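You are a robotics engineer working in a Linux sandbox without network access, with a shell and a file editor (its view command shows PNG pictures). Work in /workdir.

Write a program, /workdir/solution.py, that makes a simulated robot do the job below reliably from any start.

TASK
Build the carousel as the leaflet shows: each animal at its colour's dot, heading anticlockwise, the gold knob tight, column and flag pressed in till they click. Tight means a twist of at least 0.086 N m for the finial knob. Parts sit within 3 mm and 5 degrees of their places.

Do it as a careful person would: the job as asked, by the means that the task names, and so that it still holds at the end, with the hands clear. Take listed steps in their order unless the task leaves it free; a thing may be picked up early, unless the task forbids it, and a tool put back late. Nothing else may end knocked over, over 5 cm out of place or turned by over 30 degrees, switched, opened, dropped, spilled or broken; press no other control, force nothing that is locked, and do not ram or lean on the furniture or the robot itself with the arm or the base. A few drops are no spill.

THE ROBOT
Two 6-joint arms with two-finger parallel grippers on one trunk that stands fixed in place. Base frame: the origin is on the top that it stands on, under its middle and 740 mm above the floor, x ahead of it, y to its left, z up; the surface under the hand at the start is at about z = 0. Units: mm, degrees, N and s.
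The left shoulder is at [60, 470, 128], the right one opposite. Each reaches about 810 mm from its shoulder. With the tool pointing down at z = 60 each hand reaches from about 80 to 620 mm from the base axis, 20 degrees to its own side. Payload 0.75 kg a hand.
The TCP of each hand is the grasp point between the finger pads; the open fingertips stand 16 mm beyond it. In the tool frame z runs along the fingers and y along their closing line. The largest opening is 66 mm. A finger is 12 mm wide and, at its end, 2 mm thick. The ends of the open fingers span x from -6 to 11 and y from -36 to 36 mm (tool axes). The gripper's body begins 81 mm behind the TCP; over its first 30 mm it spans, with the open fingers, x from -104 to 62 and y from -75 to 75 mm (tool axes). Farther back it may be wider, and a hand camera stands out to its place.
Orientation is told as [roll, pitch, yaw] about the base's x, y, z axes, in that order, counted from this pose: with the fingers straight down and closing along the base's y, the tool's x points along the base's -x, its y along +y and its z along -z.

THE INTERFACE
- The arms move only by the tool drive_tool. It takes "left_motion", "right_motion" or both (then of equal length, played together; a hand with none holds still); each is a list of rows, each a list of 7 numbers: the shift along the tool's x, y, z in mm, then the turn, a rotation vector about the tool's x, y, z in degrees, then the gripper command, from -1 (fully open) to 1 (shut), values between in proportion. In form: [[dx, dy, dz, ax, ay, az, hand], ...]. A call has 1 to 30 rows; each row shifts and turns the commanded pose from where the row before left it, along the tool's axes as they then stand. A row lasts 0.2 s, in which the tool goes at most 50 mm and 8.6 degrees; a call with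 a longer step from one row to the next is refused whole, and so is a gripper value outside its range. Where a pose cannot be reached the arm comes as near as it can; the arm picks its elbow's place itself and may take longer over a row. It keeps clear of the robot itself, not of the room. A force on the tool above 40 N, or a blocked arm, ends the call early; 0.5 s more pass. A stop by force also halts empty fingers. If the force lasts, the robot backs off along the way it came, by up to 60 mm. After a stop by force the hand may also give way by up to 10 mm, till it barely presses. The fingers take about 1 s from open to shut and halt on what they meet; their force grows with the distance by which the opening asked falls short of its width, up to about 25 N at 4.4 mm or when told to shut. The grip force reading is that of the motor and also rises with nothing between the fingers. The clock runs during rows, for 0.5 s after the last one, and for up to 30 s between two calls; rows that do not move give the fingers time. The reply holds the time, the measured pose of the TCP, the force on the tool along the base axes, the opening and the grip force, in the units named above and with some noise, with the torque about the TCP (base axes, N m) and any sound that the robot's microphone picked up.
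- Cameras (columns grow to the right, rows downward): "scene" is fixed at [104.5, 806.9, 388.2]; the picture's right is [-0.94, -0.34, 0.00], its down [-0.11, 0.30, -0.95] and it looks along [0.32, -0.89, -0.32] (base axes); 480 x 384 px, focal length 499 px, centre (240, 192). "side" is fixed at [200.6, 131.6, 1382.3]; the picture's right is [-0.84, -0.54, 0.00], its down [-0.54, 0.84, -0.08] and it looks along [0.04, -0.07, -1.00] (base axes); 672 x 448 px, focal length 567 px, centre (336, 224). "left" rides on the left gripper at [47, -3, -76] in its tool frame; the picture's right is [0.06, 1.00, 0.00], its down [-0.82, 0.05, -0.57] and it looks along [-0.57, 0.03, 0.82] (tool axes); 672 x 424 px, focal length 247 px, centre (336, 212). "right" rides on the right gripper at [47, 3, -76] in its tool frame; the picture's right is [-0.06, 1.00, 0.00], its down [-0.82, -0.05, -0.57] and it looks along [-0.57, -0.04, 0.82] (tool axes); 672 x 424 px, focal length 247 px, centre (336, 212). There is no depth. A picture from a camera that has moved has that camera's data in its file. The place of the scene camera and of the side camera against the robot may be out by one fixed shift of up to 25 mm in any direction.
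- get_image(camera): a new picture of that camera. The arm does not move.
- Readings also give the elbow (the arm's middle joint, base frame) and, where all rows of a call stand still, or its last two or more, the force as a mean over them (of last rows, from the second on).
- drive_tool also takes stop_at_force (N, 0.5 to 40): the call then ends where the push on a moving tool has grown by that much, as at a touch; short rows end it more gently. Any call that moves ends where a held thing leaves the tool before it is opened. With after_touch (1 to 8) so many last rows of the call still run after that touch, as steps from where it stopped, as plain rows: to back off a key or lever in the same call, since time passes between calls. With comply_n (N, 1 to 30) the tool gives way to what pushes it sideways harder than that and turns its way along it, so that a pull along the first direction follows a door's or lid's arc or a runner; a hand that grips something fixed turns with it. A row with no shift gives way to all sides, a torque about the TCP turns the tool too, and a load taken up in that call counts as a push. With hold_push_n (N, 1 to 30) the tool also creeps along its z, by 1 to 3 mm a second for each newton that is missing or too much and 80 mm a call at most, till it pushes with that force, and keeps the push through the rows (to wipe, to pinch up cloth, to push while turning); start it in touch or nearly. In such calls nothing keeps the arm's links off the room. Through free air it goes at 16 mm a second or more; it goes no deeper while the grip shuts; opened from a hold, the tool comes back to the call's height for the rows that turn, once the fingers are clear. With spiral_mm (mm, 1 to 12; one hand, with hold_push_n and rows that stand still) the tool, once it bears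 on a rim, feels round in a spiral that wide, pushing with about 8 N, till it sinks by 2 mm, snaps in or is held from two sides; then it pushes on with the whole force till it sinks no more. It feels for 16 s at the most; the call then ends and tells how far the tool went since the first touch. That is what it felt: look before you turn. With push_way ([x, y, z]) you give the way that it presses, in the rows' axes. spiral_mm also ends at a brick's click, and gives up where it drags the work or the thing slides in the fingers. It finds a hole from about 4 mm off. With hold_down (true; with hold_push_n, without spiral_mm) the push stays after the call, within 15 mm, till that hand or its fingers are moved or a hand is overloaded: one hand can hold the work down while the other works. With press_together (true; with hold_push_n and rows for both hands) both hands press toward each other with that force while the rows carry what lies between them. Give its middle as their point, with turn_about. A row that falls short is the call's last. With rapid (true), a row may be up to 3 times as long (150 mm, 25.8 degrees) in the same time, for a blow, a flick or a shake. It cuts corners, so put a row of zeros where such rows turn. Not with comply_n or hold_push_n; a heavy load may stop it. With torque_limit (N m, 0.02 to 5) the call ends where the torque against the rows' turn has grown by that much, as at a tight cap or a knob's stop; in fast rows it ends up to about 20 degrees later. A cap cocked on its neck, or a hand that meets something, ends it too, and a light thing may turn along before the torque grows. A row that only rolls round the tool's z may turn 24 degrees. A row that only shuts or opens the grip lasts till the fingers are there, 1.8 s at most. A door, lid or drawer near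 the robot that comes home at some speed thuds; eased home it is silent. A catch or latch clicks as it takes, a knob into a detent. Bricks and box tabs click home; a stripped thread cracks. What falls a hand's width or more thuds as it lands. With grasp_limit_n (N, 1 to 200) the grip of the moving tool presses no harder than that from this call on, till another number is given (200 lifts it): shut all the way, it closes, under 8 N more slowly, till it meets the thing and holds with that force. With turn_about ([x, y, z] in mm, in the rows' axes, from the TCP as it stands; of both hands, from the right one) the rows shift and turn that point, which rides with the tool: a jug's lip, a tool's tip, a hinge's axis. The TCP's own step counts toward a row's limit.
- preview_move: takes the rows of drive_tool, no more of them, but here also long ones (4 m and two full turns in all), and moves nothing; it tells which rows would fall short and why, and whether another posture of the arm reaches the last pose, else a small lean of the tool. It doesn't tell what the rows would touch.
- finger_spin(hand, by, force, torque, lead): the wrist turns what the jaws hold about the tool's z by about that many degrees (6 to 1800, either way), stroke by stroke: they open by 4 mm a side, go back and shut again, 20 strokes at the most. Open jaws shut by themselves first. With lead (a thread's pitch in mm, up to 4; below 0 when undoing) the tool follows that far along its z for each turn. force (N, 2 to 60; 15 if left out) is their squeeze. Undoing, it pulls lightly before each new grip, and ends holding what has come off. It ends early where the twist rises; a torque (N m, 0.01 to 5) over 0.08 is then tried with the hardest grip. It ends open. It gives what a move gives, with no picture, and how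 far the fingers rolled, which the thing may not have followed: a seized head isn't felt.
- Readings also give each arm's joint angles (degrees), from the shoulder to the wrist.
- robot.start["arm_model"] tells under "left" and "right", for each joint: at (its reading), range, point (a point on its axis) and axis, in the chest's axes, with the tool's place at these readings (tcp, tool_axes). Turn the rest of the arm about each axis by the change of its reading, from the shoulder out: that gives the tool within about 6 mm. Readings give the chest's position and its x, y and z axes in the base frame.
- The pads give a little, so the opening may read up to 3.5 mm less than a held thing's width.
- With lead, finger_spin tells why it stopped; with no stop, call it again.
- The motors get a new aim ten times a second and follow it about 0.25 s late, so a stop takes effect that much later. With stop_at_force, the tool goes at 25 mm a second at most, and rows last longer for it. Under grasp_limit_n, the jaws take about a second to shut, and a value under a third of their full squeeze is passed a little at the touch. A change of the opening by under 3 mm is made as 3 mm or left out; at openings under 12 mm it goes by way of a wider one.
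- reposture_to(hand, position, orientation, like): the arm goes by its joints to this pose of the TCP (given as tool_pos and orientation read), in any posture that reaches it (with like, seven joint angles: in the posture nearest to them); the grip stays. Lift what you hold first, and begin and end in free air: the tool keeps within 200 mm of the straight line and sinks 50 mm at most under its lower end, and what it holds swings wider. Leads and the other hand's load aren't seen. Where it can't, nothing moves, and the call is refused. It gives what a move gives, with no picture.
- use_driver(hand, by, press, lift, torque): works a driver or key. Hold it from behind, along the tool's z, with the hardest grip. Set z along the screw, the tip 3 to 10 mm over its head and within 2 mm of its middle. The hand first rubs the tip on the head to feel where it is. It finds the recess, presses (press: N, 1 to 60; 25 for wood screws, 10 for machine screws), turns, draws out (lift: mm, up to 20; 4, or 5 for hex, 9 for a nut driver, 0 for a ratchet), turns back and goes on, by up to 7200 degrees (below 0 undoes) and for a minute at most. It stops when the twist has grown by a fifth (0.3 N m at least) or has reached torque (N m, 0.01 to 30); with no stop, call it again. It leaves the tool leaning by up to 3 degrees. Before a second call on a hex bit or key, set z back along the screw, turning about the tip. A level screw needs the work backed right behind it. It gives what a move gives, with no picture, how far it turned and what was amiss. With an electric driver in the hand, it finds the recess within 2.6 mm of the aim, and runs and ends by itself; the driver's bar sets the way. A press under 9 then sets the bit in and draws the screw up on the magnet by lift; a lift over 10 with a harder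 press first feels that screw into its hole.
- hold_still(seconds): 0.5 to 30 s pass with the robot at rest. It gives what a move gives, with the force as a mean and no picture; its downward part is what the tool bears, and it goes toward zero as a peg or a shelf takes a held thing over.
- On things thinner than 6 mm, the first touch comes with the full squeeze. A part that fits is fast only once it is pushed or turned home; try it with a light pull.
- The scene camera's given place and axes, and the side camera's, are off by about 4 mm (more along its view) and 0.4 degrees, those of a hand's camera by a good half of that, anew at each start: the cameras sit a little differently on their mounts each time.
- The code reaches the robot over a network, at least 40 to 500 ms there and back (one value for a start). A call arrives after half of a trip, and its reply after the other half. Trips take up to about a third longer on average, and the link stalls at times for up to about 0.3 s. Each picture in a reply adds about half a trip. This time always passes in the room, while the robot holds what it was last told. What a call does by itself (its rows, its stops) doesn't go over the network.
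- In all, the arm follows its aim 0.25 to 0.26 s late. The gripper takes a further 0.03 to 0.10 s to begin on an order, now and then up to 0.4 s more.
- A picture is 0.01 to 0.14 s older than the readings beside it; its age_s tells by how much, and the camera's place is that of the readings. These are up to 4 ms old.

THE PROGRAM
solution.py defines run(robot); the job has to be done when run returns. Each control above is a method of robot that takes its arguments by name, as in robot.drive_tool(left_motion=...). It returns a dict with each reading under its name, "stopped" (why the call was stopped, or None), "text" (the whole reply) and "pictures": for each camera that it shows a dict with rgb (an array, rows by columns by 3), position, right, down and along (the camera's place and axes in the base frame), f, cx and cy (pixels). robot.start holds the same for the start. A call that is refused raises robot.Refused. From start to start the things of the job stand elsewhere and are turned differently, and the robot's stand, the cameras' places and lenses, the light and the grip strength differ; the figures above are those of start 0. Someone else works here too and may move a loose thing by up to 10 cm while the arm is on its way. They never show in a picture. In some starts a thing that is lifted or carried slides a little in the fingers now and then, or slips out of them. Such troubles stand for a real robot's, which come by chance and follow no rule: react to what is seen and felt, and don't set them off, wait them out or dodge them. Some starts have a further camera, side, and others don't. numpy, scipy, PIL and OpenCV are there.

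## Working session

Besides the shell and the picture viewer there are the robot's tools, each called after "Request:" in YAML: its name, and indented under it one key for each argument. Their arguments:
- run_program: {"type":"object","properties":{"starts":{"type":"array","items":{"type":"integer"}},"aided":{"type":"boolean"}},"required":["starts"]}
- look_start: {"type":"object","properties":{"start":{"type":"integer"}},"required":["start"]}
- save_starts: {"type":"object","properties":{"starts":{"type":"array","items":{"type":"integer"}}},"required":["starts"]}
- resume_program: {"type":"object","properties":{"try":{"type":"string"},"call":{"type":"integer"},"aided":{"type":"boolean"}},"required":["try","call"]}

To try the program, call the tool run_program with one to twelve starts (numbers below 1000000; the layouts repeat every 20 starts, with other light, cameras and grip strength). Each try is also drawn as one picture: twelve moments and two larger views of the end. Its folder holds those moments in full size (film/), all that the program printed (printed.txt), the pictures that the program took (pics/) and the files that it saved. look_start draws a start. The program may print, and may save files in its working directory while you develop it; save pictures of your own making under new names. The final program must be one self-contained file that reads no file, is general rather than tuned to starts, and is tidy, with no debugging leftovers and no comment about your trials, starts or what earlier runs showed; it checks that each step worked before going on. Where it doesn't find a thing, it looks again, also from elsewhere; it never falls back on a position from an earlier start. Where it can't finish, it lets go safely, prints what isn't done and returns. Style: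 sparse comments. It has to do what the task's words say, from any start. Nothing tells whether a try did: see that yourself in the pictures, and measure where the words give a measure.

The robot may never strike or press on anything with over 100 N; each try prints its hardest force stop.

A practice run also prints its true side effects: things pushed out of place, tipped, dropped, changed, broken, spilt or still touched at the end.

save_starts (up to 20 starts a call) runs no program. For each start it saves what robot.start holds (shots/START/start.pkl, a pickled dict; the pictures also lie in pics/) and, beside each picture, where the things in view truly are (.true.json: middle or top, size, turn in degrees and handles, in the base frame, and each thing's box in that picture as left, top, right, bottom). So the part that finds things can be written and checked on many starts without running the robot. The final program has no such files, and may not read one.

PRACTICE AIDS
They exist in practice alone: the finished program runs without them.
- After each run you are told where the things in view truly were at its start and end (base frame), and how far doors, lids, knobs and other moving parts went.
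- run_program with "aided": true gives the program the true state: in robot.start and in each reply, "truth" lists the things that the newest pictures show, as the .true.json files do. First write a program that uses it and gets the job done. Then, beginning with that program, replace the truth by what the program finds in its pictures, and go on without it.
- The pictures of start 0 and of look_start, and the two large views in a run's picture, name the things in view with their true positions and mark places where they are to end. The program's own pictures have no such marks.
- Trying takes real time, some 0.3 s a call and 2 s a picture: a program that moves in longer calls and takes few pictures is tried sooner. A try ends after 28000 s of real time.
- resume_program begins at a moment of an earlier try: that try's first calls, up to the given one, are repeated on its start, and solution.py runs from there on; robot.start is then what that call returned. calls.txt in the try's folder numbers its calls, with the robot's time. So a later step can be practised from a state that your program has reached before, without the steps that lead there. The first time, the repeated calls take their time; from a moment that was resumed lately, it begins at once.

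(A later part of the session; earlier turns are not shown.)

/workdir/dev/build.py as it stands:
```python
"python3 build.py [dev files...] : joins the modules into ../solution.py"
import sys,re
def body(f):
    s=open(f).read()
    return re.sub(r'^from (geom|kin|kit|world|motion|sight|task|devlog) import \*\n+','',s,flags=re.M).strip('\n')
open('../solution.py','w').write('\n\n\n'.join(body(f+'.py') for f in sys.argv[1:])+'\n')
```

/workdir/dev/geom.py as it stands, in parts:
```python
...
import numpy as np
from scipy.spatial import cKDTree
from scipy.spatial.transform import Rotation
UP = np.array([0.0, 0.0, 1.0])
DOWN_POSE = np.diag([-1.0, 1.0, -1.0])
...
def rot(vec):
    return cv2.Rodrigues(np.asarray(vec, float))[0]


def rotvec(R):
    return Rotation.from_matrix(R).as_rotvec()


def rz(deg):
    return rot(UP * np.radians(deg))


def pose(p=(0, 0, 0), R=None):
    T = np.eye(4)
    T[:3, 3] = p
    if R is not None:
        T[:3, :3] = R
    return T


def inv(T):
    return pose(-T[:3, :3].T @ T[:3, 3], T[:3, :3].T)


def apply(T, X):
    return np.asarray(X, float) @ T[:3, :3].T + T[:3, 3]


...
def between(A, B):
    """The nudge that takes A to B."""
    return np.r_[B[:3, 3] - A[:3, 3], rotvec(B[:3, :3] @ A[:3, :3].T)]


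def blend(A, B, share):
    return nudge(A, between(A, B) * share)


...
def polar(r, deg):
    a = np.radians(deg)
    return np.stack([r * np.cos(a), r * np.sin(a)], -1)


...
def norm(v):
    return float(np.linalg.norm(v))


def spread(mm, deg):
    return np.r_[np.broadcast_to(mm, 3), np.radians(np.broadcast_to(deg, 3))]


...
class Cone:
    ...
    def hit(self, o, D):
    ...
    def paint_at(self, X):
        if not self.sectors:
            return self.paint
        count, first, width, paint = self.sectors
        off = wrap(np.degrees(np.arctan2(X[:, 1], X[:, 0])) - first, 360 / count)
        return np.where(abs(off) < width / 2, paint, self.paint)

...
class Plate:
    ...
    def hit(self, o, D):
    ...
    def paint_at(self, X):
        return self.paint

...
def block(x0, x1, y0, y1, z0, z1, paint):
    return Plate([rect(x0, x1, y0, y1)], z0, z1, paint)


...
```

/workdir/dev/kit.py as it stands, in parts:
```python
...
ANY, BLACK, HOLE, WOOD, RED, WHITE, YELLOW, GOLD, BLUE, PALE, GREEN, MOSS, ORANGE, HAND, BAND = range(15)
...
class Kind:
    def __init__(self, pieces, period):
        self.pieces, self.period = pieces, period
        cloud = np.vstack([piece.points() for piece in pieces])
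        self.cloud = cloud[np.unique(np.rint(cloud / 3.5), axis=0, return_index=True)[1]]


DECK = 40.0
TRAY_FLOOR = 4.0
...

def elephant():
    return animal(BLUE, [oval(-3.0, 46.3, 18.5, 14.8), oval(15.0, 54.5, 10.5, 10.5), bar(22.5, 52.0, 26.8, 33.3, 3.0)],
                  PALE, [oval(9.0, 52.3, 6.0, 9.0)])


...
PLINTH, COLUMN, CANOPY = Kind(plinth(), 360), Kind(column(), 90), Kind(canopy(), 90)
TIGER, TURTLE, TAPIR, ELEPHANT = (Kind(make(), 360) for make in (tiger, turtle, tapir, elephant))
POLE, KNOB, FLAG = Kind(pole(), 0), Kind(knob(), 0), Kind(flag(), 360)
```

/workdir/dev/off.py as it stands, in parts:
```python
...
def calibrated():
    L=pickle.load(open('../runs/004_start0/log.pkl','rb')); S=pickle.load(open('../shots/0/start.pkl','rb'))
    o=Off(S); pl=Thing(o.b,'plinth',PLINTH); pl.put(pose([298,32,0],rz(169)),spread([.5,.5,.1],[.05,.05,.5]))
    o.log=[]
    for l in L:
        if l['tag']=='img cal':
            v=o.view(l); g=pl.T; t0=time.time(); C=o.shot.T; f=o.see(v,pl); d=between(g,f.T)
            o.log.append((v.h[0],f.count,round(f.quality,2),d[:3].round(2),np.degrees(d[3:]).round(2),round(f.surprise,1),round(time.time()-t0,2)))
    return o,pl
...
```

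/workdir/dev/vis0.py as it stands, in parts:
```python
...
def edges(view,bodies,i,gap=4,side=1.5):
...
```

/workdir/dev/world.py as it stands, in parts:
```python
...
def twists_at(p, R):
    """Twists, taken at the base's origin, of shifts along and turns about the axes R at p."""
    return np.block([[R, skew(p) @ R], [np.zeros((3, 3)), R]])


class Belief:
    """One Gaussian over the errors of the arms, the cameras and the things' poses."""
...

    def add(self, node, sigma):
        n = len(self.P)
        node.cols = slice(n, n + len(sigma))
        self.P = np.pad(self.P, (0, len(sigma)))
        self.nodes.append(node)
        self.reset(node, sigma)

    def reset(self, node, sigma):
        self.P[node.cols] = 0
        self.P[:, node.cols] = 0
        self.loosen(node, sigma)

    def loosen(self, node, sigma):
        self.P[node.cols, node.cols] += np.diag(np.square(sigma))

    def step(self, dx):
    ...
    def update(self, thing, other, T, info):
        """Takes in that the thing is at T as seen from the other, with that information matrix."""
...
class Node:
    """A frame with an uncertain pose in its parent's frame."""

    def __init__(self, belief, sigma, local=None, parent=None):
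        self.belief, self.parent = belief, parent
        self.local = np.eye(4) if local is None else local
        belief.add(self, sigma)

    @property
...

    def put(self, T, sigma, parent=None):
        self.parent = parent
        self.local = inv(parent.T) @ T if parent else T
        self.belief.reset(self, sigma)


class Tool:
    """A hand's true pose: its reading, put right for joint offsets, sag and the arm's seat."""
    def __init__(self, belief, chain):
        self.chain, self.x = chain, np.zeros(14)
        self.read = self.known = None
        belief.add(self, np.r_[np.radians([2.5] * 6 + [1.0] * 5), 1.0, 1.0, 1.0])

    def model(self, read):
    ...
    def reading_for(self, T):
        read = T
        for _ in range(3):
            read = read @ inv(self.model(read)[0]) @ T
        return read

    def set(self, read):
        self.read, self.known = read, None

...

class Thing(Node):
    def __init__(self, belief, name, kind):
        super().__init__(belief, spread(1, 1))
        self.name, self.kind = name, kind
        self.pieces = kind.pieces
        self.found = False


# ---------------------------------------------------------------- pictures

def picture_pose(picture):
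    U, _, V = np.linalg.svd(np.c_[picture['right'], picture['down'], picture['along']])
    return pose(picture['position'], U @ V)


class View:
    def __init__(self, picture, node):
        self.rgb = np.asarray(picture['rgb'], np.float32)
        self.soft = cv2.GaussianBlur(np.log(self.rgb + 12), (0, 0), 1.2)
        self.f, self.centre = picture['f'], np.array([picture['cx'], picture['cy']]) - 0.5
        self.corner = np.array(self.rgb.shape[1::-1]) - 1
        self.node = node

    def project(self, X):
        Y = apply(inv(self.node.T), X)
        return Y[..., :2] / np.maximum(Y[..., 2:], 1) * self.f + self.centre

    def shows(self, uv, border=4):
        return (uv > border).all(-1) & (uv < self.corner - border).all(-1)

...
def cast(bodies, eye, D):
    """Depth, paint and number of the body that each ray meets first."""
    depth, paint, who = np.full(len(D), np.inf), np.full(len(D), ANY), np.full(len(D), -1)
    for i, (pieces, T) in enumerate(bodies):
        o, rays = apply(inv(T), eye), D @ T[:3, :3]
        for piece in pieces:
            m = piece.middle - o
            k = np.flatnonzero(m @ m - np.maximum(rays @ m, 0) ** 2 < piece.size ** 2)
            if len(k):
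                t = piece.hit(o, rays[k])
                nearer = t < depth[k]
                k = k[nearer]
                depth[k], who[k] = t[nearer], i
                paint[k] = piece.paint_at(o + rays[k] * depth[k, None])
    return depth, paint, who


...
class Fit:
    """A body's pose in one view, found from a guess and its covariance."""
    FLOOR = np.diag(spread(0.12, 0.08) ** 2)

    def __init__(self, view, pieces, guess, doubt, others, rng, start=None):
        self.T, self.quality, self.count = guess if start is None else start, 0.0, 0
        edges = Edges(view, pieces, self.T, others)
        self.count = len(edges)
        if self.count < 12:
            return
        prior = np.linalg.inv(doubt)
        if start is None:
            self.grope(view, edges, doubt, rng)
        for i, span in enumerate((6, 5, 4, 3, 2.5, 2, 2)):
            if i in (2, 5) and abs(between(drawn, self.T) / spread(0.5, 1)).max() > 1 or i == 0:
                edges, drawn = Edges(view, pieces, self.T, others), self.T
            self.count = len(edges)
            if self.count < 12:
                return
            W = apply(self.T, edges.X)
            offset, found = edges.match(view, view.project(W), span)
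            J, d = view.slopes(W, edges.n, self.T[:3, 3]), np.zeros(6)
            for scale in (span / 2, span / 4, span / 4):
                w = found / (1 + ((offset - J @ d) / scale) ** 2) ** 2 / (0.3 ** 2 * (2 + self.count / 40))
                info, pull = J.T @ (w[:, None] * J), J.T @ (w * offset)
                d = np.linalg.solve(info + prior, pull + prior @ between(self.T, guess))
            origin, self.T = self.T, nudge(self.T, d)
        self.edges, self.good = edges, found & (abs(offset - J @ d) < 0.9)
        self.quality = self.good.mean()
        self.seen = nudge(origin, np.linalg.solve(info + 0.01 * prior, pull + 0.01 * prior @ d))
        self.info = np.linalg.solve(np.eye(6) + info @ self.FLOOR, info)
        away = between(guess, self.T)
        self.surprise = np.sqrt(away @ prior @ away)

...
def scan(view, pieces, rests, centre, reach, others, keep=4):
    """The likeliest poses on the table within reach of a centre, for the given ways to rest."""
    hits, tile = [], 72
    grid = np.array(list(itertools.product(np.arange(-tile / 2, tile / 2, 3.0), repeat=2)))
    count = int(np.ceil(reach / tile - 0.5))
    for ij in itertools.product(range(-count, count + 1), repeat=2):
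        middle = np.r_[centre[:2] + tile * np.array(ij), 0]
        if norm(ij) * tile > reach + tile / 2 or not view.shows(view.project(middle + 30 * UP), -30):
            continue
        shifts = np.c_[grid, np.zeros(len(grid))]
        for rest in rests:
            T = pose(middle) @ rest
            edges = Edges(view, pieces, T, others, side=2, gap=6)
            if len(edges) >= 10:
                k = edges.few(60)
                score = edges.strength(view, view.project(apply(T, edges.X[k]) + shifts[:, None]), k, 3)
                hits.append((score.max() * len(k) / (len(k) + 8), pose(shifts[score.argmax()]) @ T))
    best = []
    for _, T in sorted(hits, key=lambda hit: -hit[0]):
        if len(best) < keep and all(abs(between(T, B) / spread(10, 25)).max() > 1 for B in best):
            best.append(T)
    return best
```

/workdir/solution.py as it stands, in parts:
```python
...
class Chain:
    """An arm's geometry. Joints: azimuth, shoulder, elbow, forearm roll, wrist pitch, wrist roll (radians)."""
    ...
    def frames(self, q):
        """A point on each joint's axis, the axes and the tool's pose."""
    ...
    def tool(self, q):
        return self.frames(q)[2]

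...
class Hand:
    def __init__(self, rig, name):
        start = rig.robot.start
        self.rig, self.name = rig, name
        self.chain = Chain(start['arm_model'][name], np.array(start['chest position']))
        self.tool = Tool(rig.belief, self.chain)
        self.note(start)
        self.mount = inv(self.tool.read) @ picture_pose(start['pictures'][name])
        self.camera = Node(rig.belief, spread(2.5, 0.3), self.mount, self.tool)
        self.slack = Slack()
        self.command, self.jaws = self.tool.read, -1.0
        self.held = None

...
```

```bash
cd /workdir/dev && python3 - <<'E'
import pickle
S=pickle.load(open('../shots/0/start.pkl','rb'))
print(S['arm_model']['left']['range'],S['arm_model']['left']['at'])
print([k for k in S])
p=S['pictures']['left']; print({k:v for k,v in p.items() if k!='rgb'})
s=open('world.py').read()
s=s.replace('''    def add(self, node, sigma):
        n = len(self.P)
        node.cols = slice(n, n + len(sigma))
        self.P = np.pad(self.P, (0, len(sigma)))
        self.nodes.append(node)
        self.reset(node, sigma)

    def reset(self, node, sigma):
        self.P[node.cols] = 0
        self.P[:, node.cols] = 0
        self.loosen(node, sigma)

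    def loosen(self, node, sigma):
        self.P[node.cols, node.cols] += np.diag(np.square(sigma))
''','''    def add(self, node, cov):
        n = len(self.P)
        node.cols = slice(n, n + len(cov))
        self.P = np.pad(self.P, (0, len(cov)))
        self.nodes.append(node)
        self.loosen(node, cov)

    def loosen(self, node, cov, keep=1.0):
        self.P[node.cols] *= keep
        self.P[:, node.cols] *= keep
        self.P[node.cols, node.cols] += cov
''')
s=s.replace('''    def __init__(self, belief, sigma, local=None, parent=None):
        self.belief, self.parent = belief, parent
        self.local = np.eye(4) if local is None else local
        belief.add(self, sigma)
''','''    def __init__(self, belief, cov, local=None, parent=None):
        self.belief, self.parent = belief, parent
        self.local = np.eye(4) if local is None else local
        belief.add(self, cov)
''')
s=s.replace('''
    def put(self, T, sigma, parent=None):
        self.parent = parent
        self.local = inv(parent.T) @ T if parent else T
        self.belief.reset(self, sigma)
''','')
s=s.replace("belief.add(self, np.r_[np.radians([2.5] * 6 + [1.0] * 5), 1.0, 1.0, 1.0])","belief.add(self, np.diag(np.r_[np.radians([2.5] * 6 + [1.0] * 5), 1.0, 1.0, 1.0] ** 2))")
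s=s.replace('''class Thing(Node):
    def __init__(self, belief, name, kind):
        super().__init__(belief, spread(1, 1))
        self.name, self.kind = name, kind
        self.pieces = kind.pieces
        self.found = False
''','''class Thing(Node):
    def __init__(self, belief, name, kind):
        super().__init__(belief, spread(1, 1))
        self.name, self.kind, self.pieces = name, kind, kind.pieces
        self.found, self.play = False, spread(1, 1)

    def put(self, T, play, parent=None, pivot=None):
        """Sets the pose anew; play is how it may come to differ, in the parent's axes and about the pivot."""
        self.parent, self.found = parent, True
        self.local = inv(parent.T) @ T if parent else T
        lever = np.eye(6) if pivot is None else twists_at(pivot - self.local[:3, 3], np.eye(3))
        self.play = lever @ play @ lever.T
        self.belief.loosen(self, self.play, 0)

    def leeway(self):
        turn = np.kron(np.eye(2), self.parent.T[:3, :3] if self.parent else np.eye(3))
        return turn @ self.play @ turn.T

    @property
    def middle(self):
        return apply(self.T, self.kind.middle)
''')
s=s.replace("FLOOR = np.diag(spread(0.12, 0.08) ** 2)","FLOOR = spread(0.12, 0.08)")
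s=s.replace("abs(between(drawn, self.T) / spread(0.5, 1)).max() > 1 or i == 0","apart(drawn, self.T, 0.5, 1) > 1 or i == 0")
s=s.replace("abs(between(T, B) / spread(10, 25)).max() > 1","apart(T, B, 10, 25) > 1")
s=s.replace('''    for i, (pieces, T) in enumerate(bodies):
        o, rays = apply(inv(T), eye), D @ T[:3, :3]
        for piece in pieces:
            m = piece.middle - o
            k = np.flatnonzero(m @ m - np.maximum(rays @ m, 0) ** 2 < piece.size ** 2)
            if len(k):
                t = piece.hit(o, rays[k])
                nearer = t < depth[k]
                k = k[nearer]
                depth[k], who[k] = t[nearer], i
                paint[k] = piece.paint_at(o + rays[k] * depth[k, None])
''','''    for i, (pieces, T) in enumerate(bodies):
        o, rays = apply(inv(T), eye), D @ T[:3, :3]
        m = np.array([piece.middle for piece in pieces]) - o
        near = np.maximum(m @ rays.T, 0) ** 2 > ((m * m).sum(1) - [piece.size ** 2 for piece in pieces])[:, None]
        for j in np.flatnonzero(near.any(1)):
            k = np.flatnonzero(near[j])
            t = pieces[j].hit(o, rays[k])
            nearer = t < depth[k]
            k = k[nearer]
            depth[k], who[k] = t[nearer], i
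            paint[k] = pieces[j].paint_at(o + rays[k] * depth[k, None])
''')
open('world.py','w').write(s)
s=open('geom.py').read()
s=s.replace('''def spread(mm, deg):
    return np.r_[np.broadcast_to(mm, 3), np.radians(np.broadcast_to(deg, 3))]
''','''def apart(A, B, mm, deg):
    """How far two poses differ, in steps of that shift or that turn."""
    d = between(A, B)
    return max(norm(d[:3]) / mm, np.degrees(norm(d[3:])) / deg)


def spread(mm, deg):
    """The covariance of a nudge with these standard deviations."""
    return np.diag(np.r_[np.broadcast_to(mm, 3), np.radians(np.broadcast_to(deg, 3))] ** 2)
''').replace("from scipy.spatial import cKDTree","from scipy.sparse.csgraph import dijkstra\nfrom scipy.spatial import cKDTree")
open('geom.py','w').write(s)
s=open('kit.py').read()
s=s.replace("return_index=True)[1]]\n","return_index=True)[1]]\n        self.middle = UP * cloud[:, 2].max() / 2\n")
open('kit.py','w').write(s)
E
cat > motion.py <<'E'
from world import *


# ---------------------------------------------------------------- hands

WIDEST = 66.0
WOBBLE = spread(0.25, 0.08)


class Trouble(Exception):
    """A step didn't go as meant."""


def hand_boxes(opening):
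    """Low and high corners of boxes round the gripper in its tool frame; the fingers come first."""
    boxes = []
    for z0, z1, x, inner, outer in ((6, 16, 9, 0, 6), (-6, 6, 13, 0, 11), (-20, -6, 18, 1, 16),
                                    (-36, -20, 24, 1, 20), (-72, -36, 29, 2, 24)):
        boxes += [(-x, opening / 2 + inner, z0, x, opening / 2 + outer, z1),
                  (-x, -opening / 2 - outer, z0, x, -opening / 2 - inner, z1)]
    boxes += [(-25, -76, -100, 20, 76, -71), (-40, -32, -225, 34, 32, -100),
              (-115, -24, -138, -40, 24, -91), (20, -13, -93, 63, 13, -70)]
    return np.array(boxes, float).reshape(-1, 2, 3)


def box_points(boxes, step):
    points = []
    for lo, hi in boxes:
        ticks = [np.linspace(a, b, int((b - a) / step) + 2) for a, b in zip(lo, hi)]
        grid = np.stack(np.meshgrid(*ticks), -1).reshape(-1, 3)
        points.append(grid[((grid == lo) | (grid == hi)).any(1)])
    return np.vstack(points)


def box_distance(boxes, X):
    X = X[(abs(X - [-25, 0, -105]) < [120, 106, 150]).all(1)]
    d = abs(X[:, None] - boxes.mean(1)) - (boxes[:, 1] - boxes[:, 0]) / 2
    return (np.linalg.norm(np.maximum(d, 0), axis=-1) + np.minimum(d.max(-1), 0)).min(initial=99)


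def leaning(p, heading, lean):
    """A tool pose whose camera faces the heading, with the fingers swung that way by the lean."""
    return pose(p, rz(heading) @ rot([0, -np.radians(lean), 0]) @ DOWN_POSE)


def tool_reading(reply, name):
    turn = Rotation.from_euler('xyz', reply[name + '_orientation'], degrees=True)
    return pose(reply[name + '_tool_pos'], turn.as_matrix() @ DOWN_POSE)


class Slack:
    """How far each joint rests behind its command: a bias, and friction against its last way."""

    def __init__(self):
        friction = np.radians([0.13, 0.8, 0.42, 0.1, 0.25, 0.2])
        self.x = np.c_[np.zeros(6), friction]
        self.P = np.array([np.diag([0.005 ** 2, (0.4 * f) ** 2]) for f in friction])
        self.noise = (0.001 + 0.12 * friction) ** 2

    def lead(self, way):
        return self.x[:, 0] + way * self.x[:, 1]

    def forget(self, deg):
        self.P[:, 0, 0] += np.radians(deg) ** 2

    def learn(self, way, lag, moved):
        for j in np.flatnonzero(abs(way) > 0.9):
            h = np.array([1, way[j]])
            miss = lag[j] - h @ self.x[j]
            self.P[j] += np.diag([0.5, 0.1]) * self.noise[j]
            if moved[j] * way[j] > 0.001 or miss * way[j] > 0:
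                gain = self.P[j] @ h / (h @ self.P[j] @ h + self.noise[j])
                self.x[j] += gain * miss
                self.P[j] -= np.outer(gain, h @ self.P[j])
        self.x[:, 1] = np.clip(self.x[:, 1], 0.0005, 0.04)


class Hand:
    def __init__(self, rig, name):
        start = rig.robot.start
        self.rig, self.name = rig, name
        self.chain = Chain(start['arm_model'][name], np.array(start['chest position']))
        self.tool = Tool(rig.belief, self.chain)
        self.tool.set(tool_reading(start, name))
        self.frame = Node(rig.belief, WOBBLE, None, self.tool)
        self.mount = inv(self.tool.read) @ picture_pose(start['pictures'][name])
        self.camera = Node(rig.belief, spread(2.5, 0.3), self.mount, self.frame)
        self.slack = Slack()
        self.command, self.jaws, self.held = self.tool.read, -1.0, None
        self.note(start)

    def note(self, reply):
        self.reads(tool_reading(reply, self.name))
        self.opening = reply[self.name + '_opening']
        self.force = np.array(reply[self.name + '_contact_force'])

    def reads(self, T):
        """What the arm's model misses is drawn afresh as the arm moves."""
        keep = 0.98 * np.exp(-apart(self.tool.read, T, 60, 15))
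        self.frame.local = blend(np.eye(4), self.frame.local, keep)
        self.rig.belief.loosen(self.frame, WOBBLE * (1 - keep ** 2), keep)
        self.tool.set(T)

    @property
    def T(self):
        return self.frame.T

    @property
    def q(self):
        return self.chain.joints(self.tool.read)

    def joints_for(self, T):
        return self.chain.joints(self.tool.reading_for(T @ inv(self.frame.local)))

    def room(self, T):
        """Degrees to spare in the joints with the tool at T."""
        rough = self.chain.room(self.chain.joints(T))
        return self.chain.room(self.joints_for(T)) if rough > -16 else rough

    def drive(self, commands, rest=0, **options):
        """Plays commanded poses, one a row where they are close enough; False if it was cut short."""
        poses, last = [], self.command
        for T in commands:
            n = int(np.ceil(max(apart(last, T, 45, 8), 1)))
            poses += [blend(last, T, (i + 1) / n) for i in range(n)]
            last = T
        poses += [last] * rest
        for i in range(0, len(poses), 30):
            steps = [inv(A) @ B for A, B in zip([self.command] + poses[i:], poses[i:i + 30])]
            rows = [[float(v) for v in (*D[:3, 3], *np.degrees(rotvec(D[:3, :3])), self.jaws)] for D in steps]
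            reply = self.rig.call('drive_tool', **{self.name + '_motion': rows}, **options)
            self.command = poses[i:i + 30][-1]
            if reply['stopped'] or 'out of reach' in reply['text']:
                self.lose_command()
                return False
        return True

    def lose_command(self):
        self.command = self.chain.tool(self.q + self.slack.lead(0))
        self.slack.forget(0.6)

    def follow(self, path, rest=1, free=True, **options):
        """Goes through joint poses, with each joint's command leading by its friction."""
        trail, way, commands = [self.q], np.zeros(6), []
        for q in path:
            way = np.clip(way + (q - trail[-1]) / np.radians([0.03, 0.05, 0.05, 0.08, 0.08, 0.15]), -1, 1)
            commands.append(self.chain.tool(q + self.slack.lead(way)))
            trail.append(q)
        done = self.drive(commands, rest, **options)
        if done and free:
            self.slack.learn(way, self.chain.joints(self.command) - self.q, self.q - trail[0])
        return done

    def line(self, T, step=12.0, **options):
        start = self.T
        n = int(np.ceil(max(apart(start, T, step, 5), 1)))
        return self.follow([self.joints_for(blend(start, T, (i + 1) / n)) for i in range(n)], **options)

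    def miss(self, T, point=(0, 0, 0)):
        return apply(T, point) - apply(self.T, point)

    def settle(self, T, point=(0, 0, 0), within=0.5, height=1.5, tries=5):
        """Brings the tool to T till that point of its frame is close enough to its place."""
        for _ in range(tries):
            miss = self.miss(T, point)
            if norm(miss[:2]) < within and abs(miss[2]) < height and norm(between(self.T, T)[3:]) < 0.012:
                return True
            if not self.line(T):
                return False
        return norm(self.miss(T, point)) < 2 * (within + height)

    def open(self, width):
        self.jaws = float(np.clip(1 - 2 * width / WIDEST, -1, 1))
        self.drive([], 1, grasp_limit_n=200)

    def shut(self, force=200):
        self.jaws = 1.0
        self.drive([], 1, grasp_limit_n=force)

    def travel(self, T, opening=None, margin=10.0):
        """Goes to T round whatever is in the way; False where no way is found or it is cut short."""
        route = Space(self).route(self.q, self.joints_for(T), max(opening or 0, self.opening), margin)
        if route is None:
            return False
        if opening is not None:
            self.jaws = float(np.clip(1 - 2 * opening / WIDEST, -1, 1))
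        path = []
        for a, b in zip(route, route[1:]):
            n = int(np.ceil(1.4 * strides(self.chain, a, b, 34 if self.held else 42, 7.5))) + 1
            s = (np.arange(n) + 1) / n
            path += [a + (b - a) * share for share in s * s * (3 - 2 * s)]
        return self.follow(path, rest=2)


def strides(chain, a, b, mm, deg):
    way = [chain.tool(a + (b - a) * s) for s in np.linspace(0, 1, 4)]
    return sum(apart(A, B, mm, deg) for A, B in zip(way, way[1:]))


def post(at, radius, height):
    return np.array([[*(polar(radius, a) + at), z] for a in range(0, 360, 20) for z in range(0, height, 20)])


class Space:
    """What a hand has to keep clear of."""
    CORNERS = np.array(list(itertools.product((0, 1), repeat=3)))

    def __init__(self, hand, skip=(), alone=False):
        self.hand, rig = hand, hand.rig
        things = [t for t in rig.things if t.found and t is not hand.held and t not in skip]
        self.points = np.vstack([apply(t.T, t.kind.cloud) for t in things] + [rig.fixtures])
        other = rig.other(hand)
        away = UP * 2000 * alone
        joints = other.chain.frames(other.q)[0] + away
        self.partner = apply(other.T, box_points(hand_boxes(other.opening), 25)) + away
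        self.partner_links = np.linspace(joints[2], joints[3], 10)
        self.tree = cKDTree(np.vstack([self.points, self.partner]))

    def gap(self, T, opening, load=None):
        """The least distance from the arm, with the tool at T, and from its load to anything else."""
        boxes, into, chain = hand_boxes(opening), inv(T), self.hand.chain
        corners = apply(T, boxes[:, self.CORNERS, range(3)].reshape(-1, 3))
        joints = chain.frames(chain.joints(T))[0]
        links = np.vstack([np.linspace(joints[2], joints[3], 10), np.linspace(joints[1], joints[2], 8)[5:]])
        gaps = [box_distance(boxes, apply(into, self.points)),
                corners[:, 2].min() - TRAY_FLOOR + 6,
                (self.hand.rig.back + 0.55 * corners[:, 2] - corners[:, 0]).min() * 0.85,
                box_distance(boxes, apply(into, self.partner)) - 14,
                np.linalg.norm(corners[:, None] - self.partner_links, axis=-1).min() - 60,
                self.tree.query(links, distance_upper_bound=90)[0].min() - 45,
                np.linalg.norm(links[:, None] - self.partner_links, axis=-1).min() - 105]
        if load is not None:
            X = apply(T, load)
            gaps += [self.tree.query(X, distance_upper_bound=30)[0].min() - 1.5, X[:, 2].min() - TRAY_FLOOR]
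        return min(gaps + [30])

    def route(self, start, goal, opening, margin):
        """Joint poses from start to goal between which the way is clear, from a growing roadmap."""
        hand, chain, rng = self.hand, self.hand.chain, self.hand.rig.rng
        load = apply(hand.held.local, hand.held.kind.cloud[::3]) if hand.held else None

        def gap(q):
            return self.gap(hand.tool.model(chain.tool(q))[0], opening, load)

        ends = [(chain.tool(q)[:3, 3], min(gap(q), margin) - 1.5) for q in (start, goal)]

        def free(q):
            p = chain.tool(q)[:3, 3]
            return gap(q) >= min([margin + 6] + [g + 0.12 * norm(p - e) for e, g in ends])

        def clear(a, b):
            shares = np.linspace(0, 1, int(strides(chain, a, b, 12, 6)) + 3)[1:-1]
            return all(free(a + (b - a) * s) for s in rng.permutation(shares))

        def moved(q, by):
            T = chain.tool(q)
            for lean in (0, 10, 20, 30):
                swing = rot(np.radians(lean) * np.r_[np.sin(q[0]), -np.cos(q[0]), 0])
                there = chain.joints(pose(T[:3, 3] + by, swing @ T[:3, :3]))
                if chain.room(there) > 0:
                    return there

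        nodes, known = [start, goal], {}
        for wave in range(9):
            marks = np.array([np.r_[chain.tool(q)[:3, 3], 200 * q[3:]] for q in nodes])
            cost = np.linalg.norm(marks[:, None] - marks, axis=-1) + 60
            while True:
                for (i, j), good in known.items():
                    cost[i, j] = cost[j, i] = cost[i, j] if good else 0
                before, way = dijkstra(cost, indices=1, return_predecessors=True)[1], [0]
                if before[0] < 0:
                    break
                while way[-1] != 1:
                    way.append(before[way[-1]])
                for leg in zip(way, way[1:]):
                    known[leg] = leg in known or clear(nodes[leg[0]], nodes[leg[1]])
                    if not known[leg]:
                        break
                else:
                    return [nodes[i] for i in way]
            fresh = [moved(start + (goal - start) * rng.uniform(0.2, 0.8), rng.normal(size=3) * 50 + UP * 90)]
            for q in (start, goal):
                back = -chain.tool(q)[:3, 2] * rng.uniform(20, 120)
                fresh += [moved(q, UP * (45, 100, 160, 20)[wave % 4] + rng.normal(size=3) * 4 * wave),
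                          moved(q, back + rng.normal(size=3) * 10 * wave + UP * 20)]
            nodes += [q for q in fresh if q is not None and free(q)]


class Rig:
    """The robot, and what it believes about itself and the things."""

    def __init__(self, robot):
        self.robot, self.belief, self.rng = robot, Belief(), np.random.default_rng(0)
        self.left, self.right = Hand(self, 'left'), Hand(self, 'right')
        self.hands = self.left, self.right
        self.fixtures = np.vstack([post((0, 0), 55, 500)] + [post(h.chain.shoulder[:2], 70, 150) for h in self.hands])
        self.things, self.text, self.back = [], '', 415.0

    def other(self, hand):
        return self.right if hand is self.left else self.left

    def call(self, control, **arguments):
        reply = getattr(self.robot, control)(**arguments)
        self.text = reply['text']
        for hand in self.hands:
            if hand.name + '_tool_pos' in reply:
                hand.note(reply)
        return reply

    def view(self, hand):
        picture = self.call('get_image', camera=hand.name)['pictures'][hand.name]
        hand.reads(picture_pose(picture) @ inv(hand.mount))
        return View(picture, hand.camera)

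    def screens(self, thing):
        """Whatever may hide a thing or stand behind it."""
        bodies = [(t.pieces, t.T) for t in self.things if t.found and t is not thing]
        for hand in self.hands:
            bodies.append(([block(*box.T.ravel(), HAND) for box in hand_boxes(hand.opening)[:11]], hand.T))
        return bodies
E
cat > sight.py <<'E'
from motion import *


# ---------------------------------------------------------------- looking

STANDING = spread([2.5, 2.5, 0.4], [0.3, 0.3, 2.5])
GRIPPED = spread([2.0, 0.5, 2.0], [1.2, 4.0, 1.2])
SEATED = spread([0.4, 0.4, 1.0], [0.6, 0.6, 0.8])


def see(rig, view, thing, least=0.55, start=None):
    """Fits a thing near where it is believed to be and takes that in; None if too little of it shows."""
    doubt = rig.belief.doubt(thing, view.node)
    fit = Fit(view, thing.pieces, thing.T, doubt + thing.leeway(), rig.screens(thing), rig.rng, start)
    if fit.count < 25:
        return None
    if fit.quality < least:
        return False
    away = between(thing.T, fit.seen)
    if away @ np.linalg.solve(np.eye(6) + fit.info @ doubt, fit.info @ away) > 30:
        rig.belief.loosen(thing, thing.play)
    rig.belief.update(thing, view.node, fit.seen, fit.info)
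    return True


def aim(hand, target, heading, down, far, high=14):
    """The tool pose from which the camera sees the target that many degrees off its axis, away from the fingers."""
    along = (leaning([0, 0, 0], heading, 0) @ hand.mount)[:3, 2]
    T = leaning([0, 0, 0], heading, np.degrees(np.arcsin(-along[2])) - down + high)
    eye = target - far * np.r_[polar(np.cos(np.radians(down)), heading), -np.sin(np.radians(down))]
    return pose(eye - (T @ hand.camera.local)[:3, 3]) @ T
E
cat > devlog.py <<'E'
from sight import *
import pickle,time
np.set_printoptions(suppress=True,linewidth=170,precision=2)
LOG=[]; OUT=open('out.txt','w',buffering=1)
def say(*a): print(*a,file=OUT)
_call=Rig.call
def call(self,control,**k):
    r=_call(self,control,**k)
    self.n=getattr(self,'n',0)+1
    if 'time' in r: self.time=r['time']; self.last={a:b for a,b in r.items() if a!='pictures'}
    if 'truth' in r: self.truth=r['truth']
    ex=[l for l in r['text'].split('\n') if not l.startswith(('left_','right_','chest','time','left joints','right joints','taken'))]
    if ex: say('   #%d'%self.n,ex)
    if control=='get_image': LOG.append(dict(n=self.n,tag=getattr(self,'tag',''),rep=dict(r),last=getattr(self,'last',None),fits=[]))
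    return r
Rig.call=call
_fit=Fit.__init__
def fit_init(self,*a,**k):
    _fit(self,*a,**k); Fit.last=self
Fit.__init__=fit_init
_see=see
def see(rig,view,thing,*a,**k):
    T0=thing.T; r=_see(rig,view,thing,*a,**k); f=Fit.last; d=between(T0,thing.T)
    if r is not None: say('     see #%d'%LOG[-1]['n'],[h.name for h in rig.hands if h.camera is view.node][0][0],thing.name,r,f.count,round(f.quality,2),d[:3],np.degrees(d[3:]))
    if hasattr(f,'good'): LOG[-1]['fits'].append((thing.name,view.project(apply(thing.T if r else f.T,f.edges.X)),f.good))
    LOG[-1].update(cam=view.node.T,tools={x.name:(x.T,x.opening) for x in rig.hands},things={t.name:t.T for t in rig.things if t.found})
    return r
E
cat > x2.py <<'E'
from devlog import *
def run(robot):
    try: work(robot)
    finally: pickle.dump(LOG,open('log.pkl','wb'))
def work(robot):
    rig=Rig(robot); L,R=rig.hands; rig.back=460
    def add(n,k,p,y):
        t=Thing(rig.belief,n,k); t.put(pose(p,rz(y)),STANDING); rig.things.append(t); return t
    pl=add('plinth',PLINTH,[298,32,0],169); pl.put(pl.T,spread([.5,.5,.1],[.05,.05,.5]))
    for n,k,p,c in(('elephant',ELEPHANT,[254,356],-3),('tiger',TIGER,[249,250],1),('turtle',TURTLE,[319,355],-1),('tapir',TAPIR,[314,244],-3)): add(n,k,[p[0],p[1]-c,4],-92)
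    for i,p in enumerate(((405,383),(403,327),(400,271),(398,215))): add('pole%d'%i,POLE,[*p,4],0)
    add('canopy',CANOPY,[354,-298,4],3); add('column',COLUMN,[251,-185,4],-97); add('knob',KNOB,[223,-262,4],0); add('flag',FLAG,[225,-338,4],-97)
    N={t.name:t for t in rig.things}
    def go(h,T,**k):
        t0=time.time(); ok=h.travel(T,**k)
        if not ok: say('no way',h.name,T[:3,3])
        return ok
    def ok(h,T): return h.room(T)>2 and Space(h).gap(T,66)>12
    def pic(h,tag,ts):
        rig.tag=tag; v=rig.view(h)
        for t in ts: see(rig,v,t)
    home={L:leaning([200,300,260],-40,10),R:leaning([200,-300,260],40,10)}
    go(R,home[R])
    for h,s in((L,-1),(R,1)):
        for hd,dn,d in((50,65,230),(10,50,250),(90,45,240),(60,35,260),(40,70,200),(120,50,200),(20,70,150),(70,60,130)):
            T=aim(h,np.array([298,32,40]),s*hd,dn,d,10)
            if h.room(T)>2 and Space(h).gap(T,66)>25 and go(h,T,margin=20): pic(h,'cal',[pl])
        go(h,home[h])
    def tour(h,t,ts,cands,count,c=None):
        P=[(hd,aim(h,t.middle if c is None else apply(t.T,c),hd,dn,d)) for hd,dn,d in cands]; P=[p for p in P if ok(h,p[1])]
        say(t.name,'views',len(P))
        for i in np.unique(np.linspace(0,len(P)-1,min(count,len(P))).astype(int)):
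            if go(h,P[i][1]): pic(h,t.name,ts)
    C=[(hd,dn,d) for hd in range(-170,180,20) for dn,d in((20,150),(35,140),(55,140))]
    for n in('tiger','elephant','turtle','tapir','pole3'): tour(L,N[n],[N[n],pl],C,6)
    go(L,home[L])
    for n in('column','canopy','knob','flag'): tour(R,N[n],[N['canopy'],N['column'],N['knob'],N['flag']],[(a,b,c+30*(n in('canopy','column'))) for a,b,c in C],6)
    go(R,home[R])
    def show(h,name,z,heading,lean,w,c):
        t=N[name]; o=rig.other(h); s=1 if h is R else -1; G=leaning(apply(t.T,[0,0,z]),heading,lean); T0=t.T
        U=pose(-G[:3,2]*0+UP*50)@G
        if not go(h,U,opening=w): return
        h.line(pose([0,0,20])@G); h.settle(pose([0,0,20])@G); h.line(G,step=6); h.settle(G,height=.7); say(name,'miss',h.miss(G))
        h.shut(); say('grip',h.opening); G=h.T; t.put(t.T,GRIPPED,h.frame,np.zeros(3)); h.held=t
        h.line(pose([0,0,40])@G,step=6); pic(h,name+' up',[t])
        S=leaning([270,-s*130,120+z+60*(name=='canopy')],s*20,lean); go(h,S); pic(h,name+' own',[pl,t])
        tour(o,t,[pl,t],[(hd,dn,d) for hd in range(-170,180,15) for dn,d in((-15,140),(0,130),(25,130),(-25,190))],5,c)
        go(o,home[o])
        G=T0@inv(t.local)
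        go(h,pose([0,0,40])@G); h.settle(pose([0,0,30])@G); h.line(G,step=4); h.open(w); h.held=None; t.put(T0,STANDING); h.line(pose([0,0,50])@G); go(h,home[h])
    show(L,'elephant',48,-92,35,34,[0,0,25])
    show(L,'turtle',44,-92,35,34,[0,0,25])
    show(L,'pole3',85,-40,35,30,[0,0,20])
    show(R,'column',75,60,35,50,[0,0,20])
    show(R,'knob',20,20,25,45,[0,0,5])
    show(R,'flag',20,60,25,40,[0,0,5])
    show(R,'canopy',46,40,15,55,[0,0,0])
E
python3 build.py geom kin kit world motion sight devlog x2 && python3 -m pyflakes ../solution.py 2>&1 | head
```

```text
[[-175.0, 175.0], [-104.0, 70.0], [0.0, 0.0], [2.0, 178.0], [-175.0, 175.0], [-105.0, 126.0], [-175.0, 175.0]] [50.95, 12.03, 0.0, 74.79, 0.01, 93.91, 50.77]
['stopped', 'text', 'time', 'left_tool_pos', 'left_orientation', 'left_contact_force', 'left_wrist_torque', 'left_opening', 'left_grip_force', 'left_joint angles', 'left_elbow', 'right_tool_pos', 'right_orientation', 'right_contact_force', 'right_wrist_torque', 'right_opening', 'right_grip_force', 'right_joint angles', 'right_elbow', 'chest position', 'chest axes', 'pictures', 'arm_model']
{'position': array([277.2, 142.5, 301.4]), 'right': array([-0.0569,  0.9983,  0.0114]), 'down': array([0.8208, 0.0402, 0.5698]), 'along': array([ 0.5684,  0.0417, -0.8217]), 'f': 247.1, 'cx': 336.0, 'cy': 212.0, 'age_s': 0.044}
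python3.13: No module named pyflakes
```

Request:
run_program:
  starts: [0]
  aided: true

```text
start 0: the program ran to its end; ended at 998 s after 390 calls; force stops 0; side effects: none; picture: runs/007_start0/film.png
truly, at the start (base frame, mm): carousel plinth middle [298.0, 32.0, 20.0], turned 169.0 degrees; wooden elephant middle [254.0, 356.0, 37.0], turned -92.0 degrees; wooden tiger middle [249.0, 250.0, 37.0], turned -92.0 degrees; wooden turtle middle [319.0, 355.0, 33.0], turned -92.0 degrees; wooden tapir middle [314.0, 244.0, 36.0], turned -92.0 degrees; striped pole middle [405.0, 383.0, 63.0], turned 178.0 degrees; striped pole middle [403.0, 327.0, 63.0], turned 178.0 degrees; striped pole middle [400.0, 271.0, 63.0], turned 178.0 degrees; striped pole middle [398.0, 215.0, 63.0], turned 178.0 degrees; carousel canopy middle [354.0, -298.0, 24.0], turned -177.0 degrees; centre column middle [251.0, -185.0, 82.0], turned -97.0 degrees; finial knob middle [223.0, -262.0, 16.0], turned 173.0 degrees; pennant flag middle [224.0, -347.0, 28.0], turned -97.0 degrees; carousel parts tray middle [332.0, 302.0, 13.0], turned -92.0 degrees; carousel parts tray middle [323.0, -274.0, 10.0], turned -97.0 degrees; carousel leaflet middle [595.0, 15.0, 133.0], turned -91.0 degrees
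truly, at the end (base frame, mm): carousel plinth middle [298.0, 32.0, 20.0], turned 169.0 degrees; wooden elephant middle [254.0, 353.0, 37.0], turned -93.0 degrees; wooden tiger middle [249.0, 250.0, 37.0], turned -92.0 degrees; wooden turtle middle [319.0, 353.0, 33.0], turned -92.0 degrees; wooden tapir middle [314.0, 244.0, 36.0], turned -92.0 degrees; striped pole middle [405.0, 383.0, 63.0], turned 178.0 degrees; striped pole middle [403.0, 327.0, 63.0], turned 178.0 degrees; striped pole middle [401.0, 270.0, 63.0], turned 178.0 degrees; striped pole middle [397.0, 215.0, 63.0], turned 176.0 degrees; carousel canopy middle [337.0, -322.0, 24.0], turned -173.0 degrees; centre column middle [282.0, -106.0, 15.0], turned -128.0 degrees; finial knob middle [190.0, -287.0, 18.0], turned -120.0 degrees; pennant flag middle [173.0, -358.0, 13.0], turned -173.0 degrees; carousel parts tray middle [306.0, -303.0, 10.0], turned -93.0 degrees; carousel parts tray middle [332.0, 302.0, 13.0], turned -92.0 degrees
```

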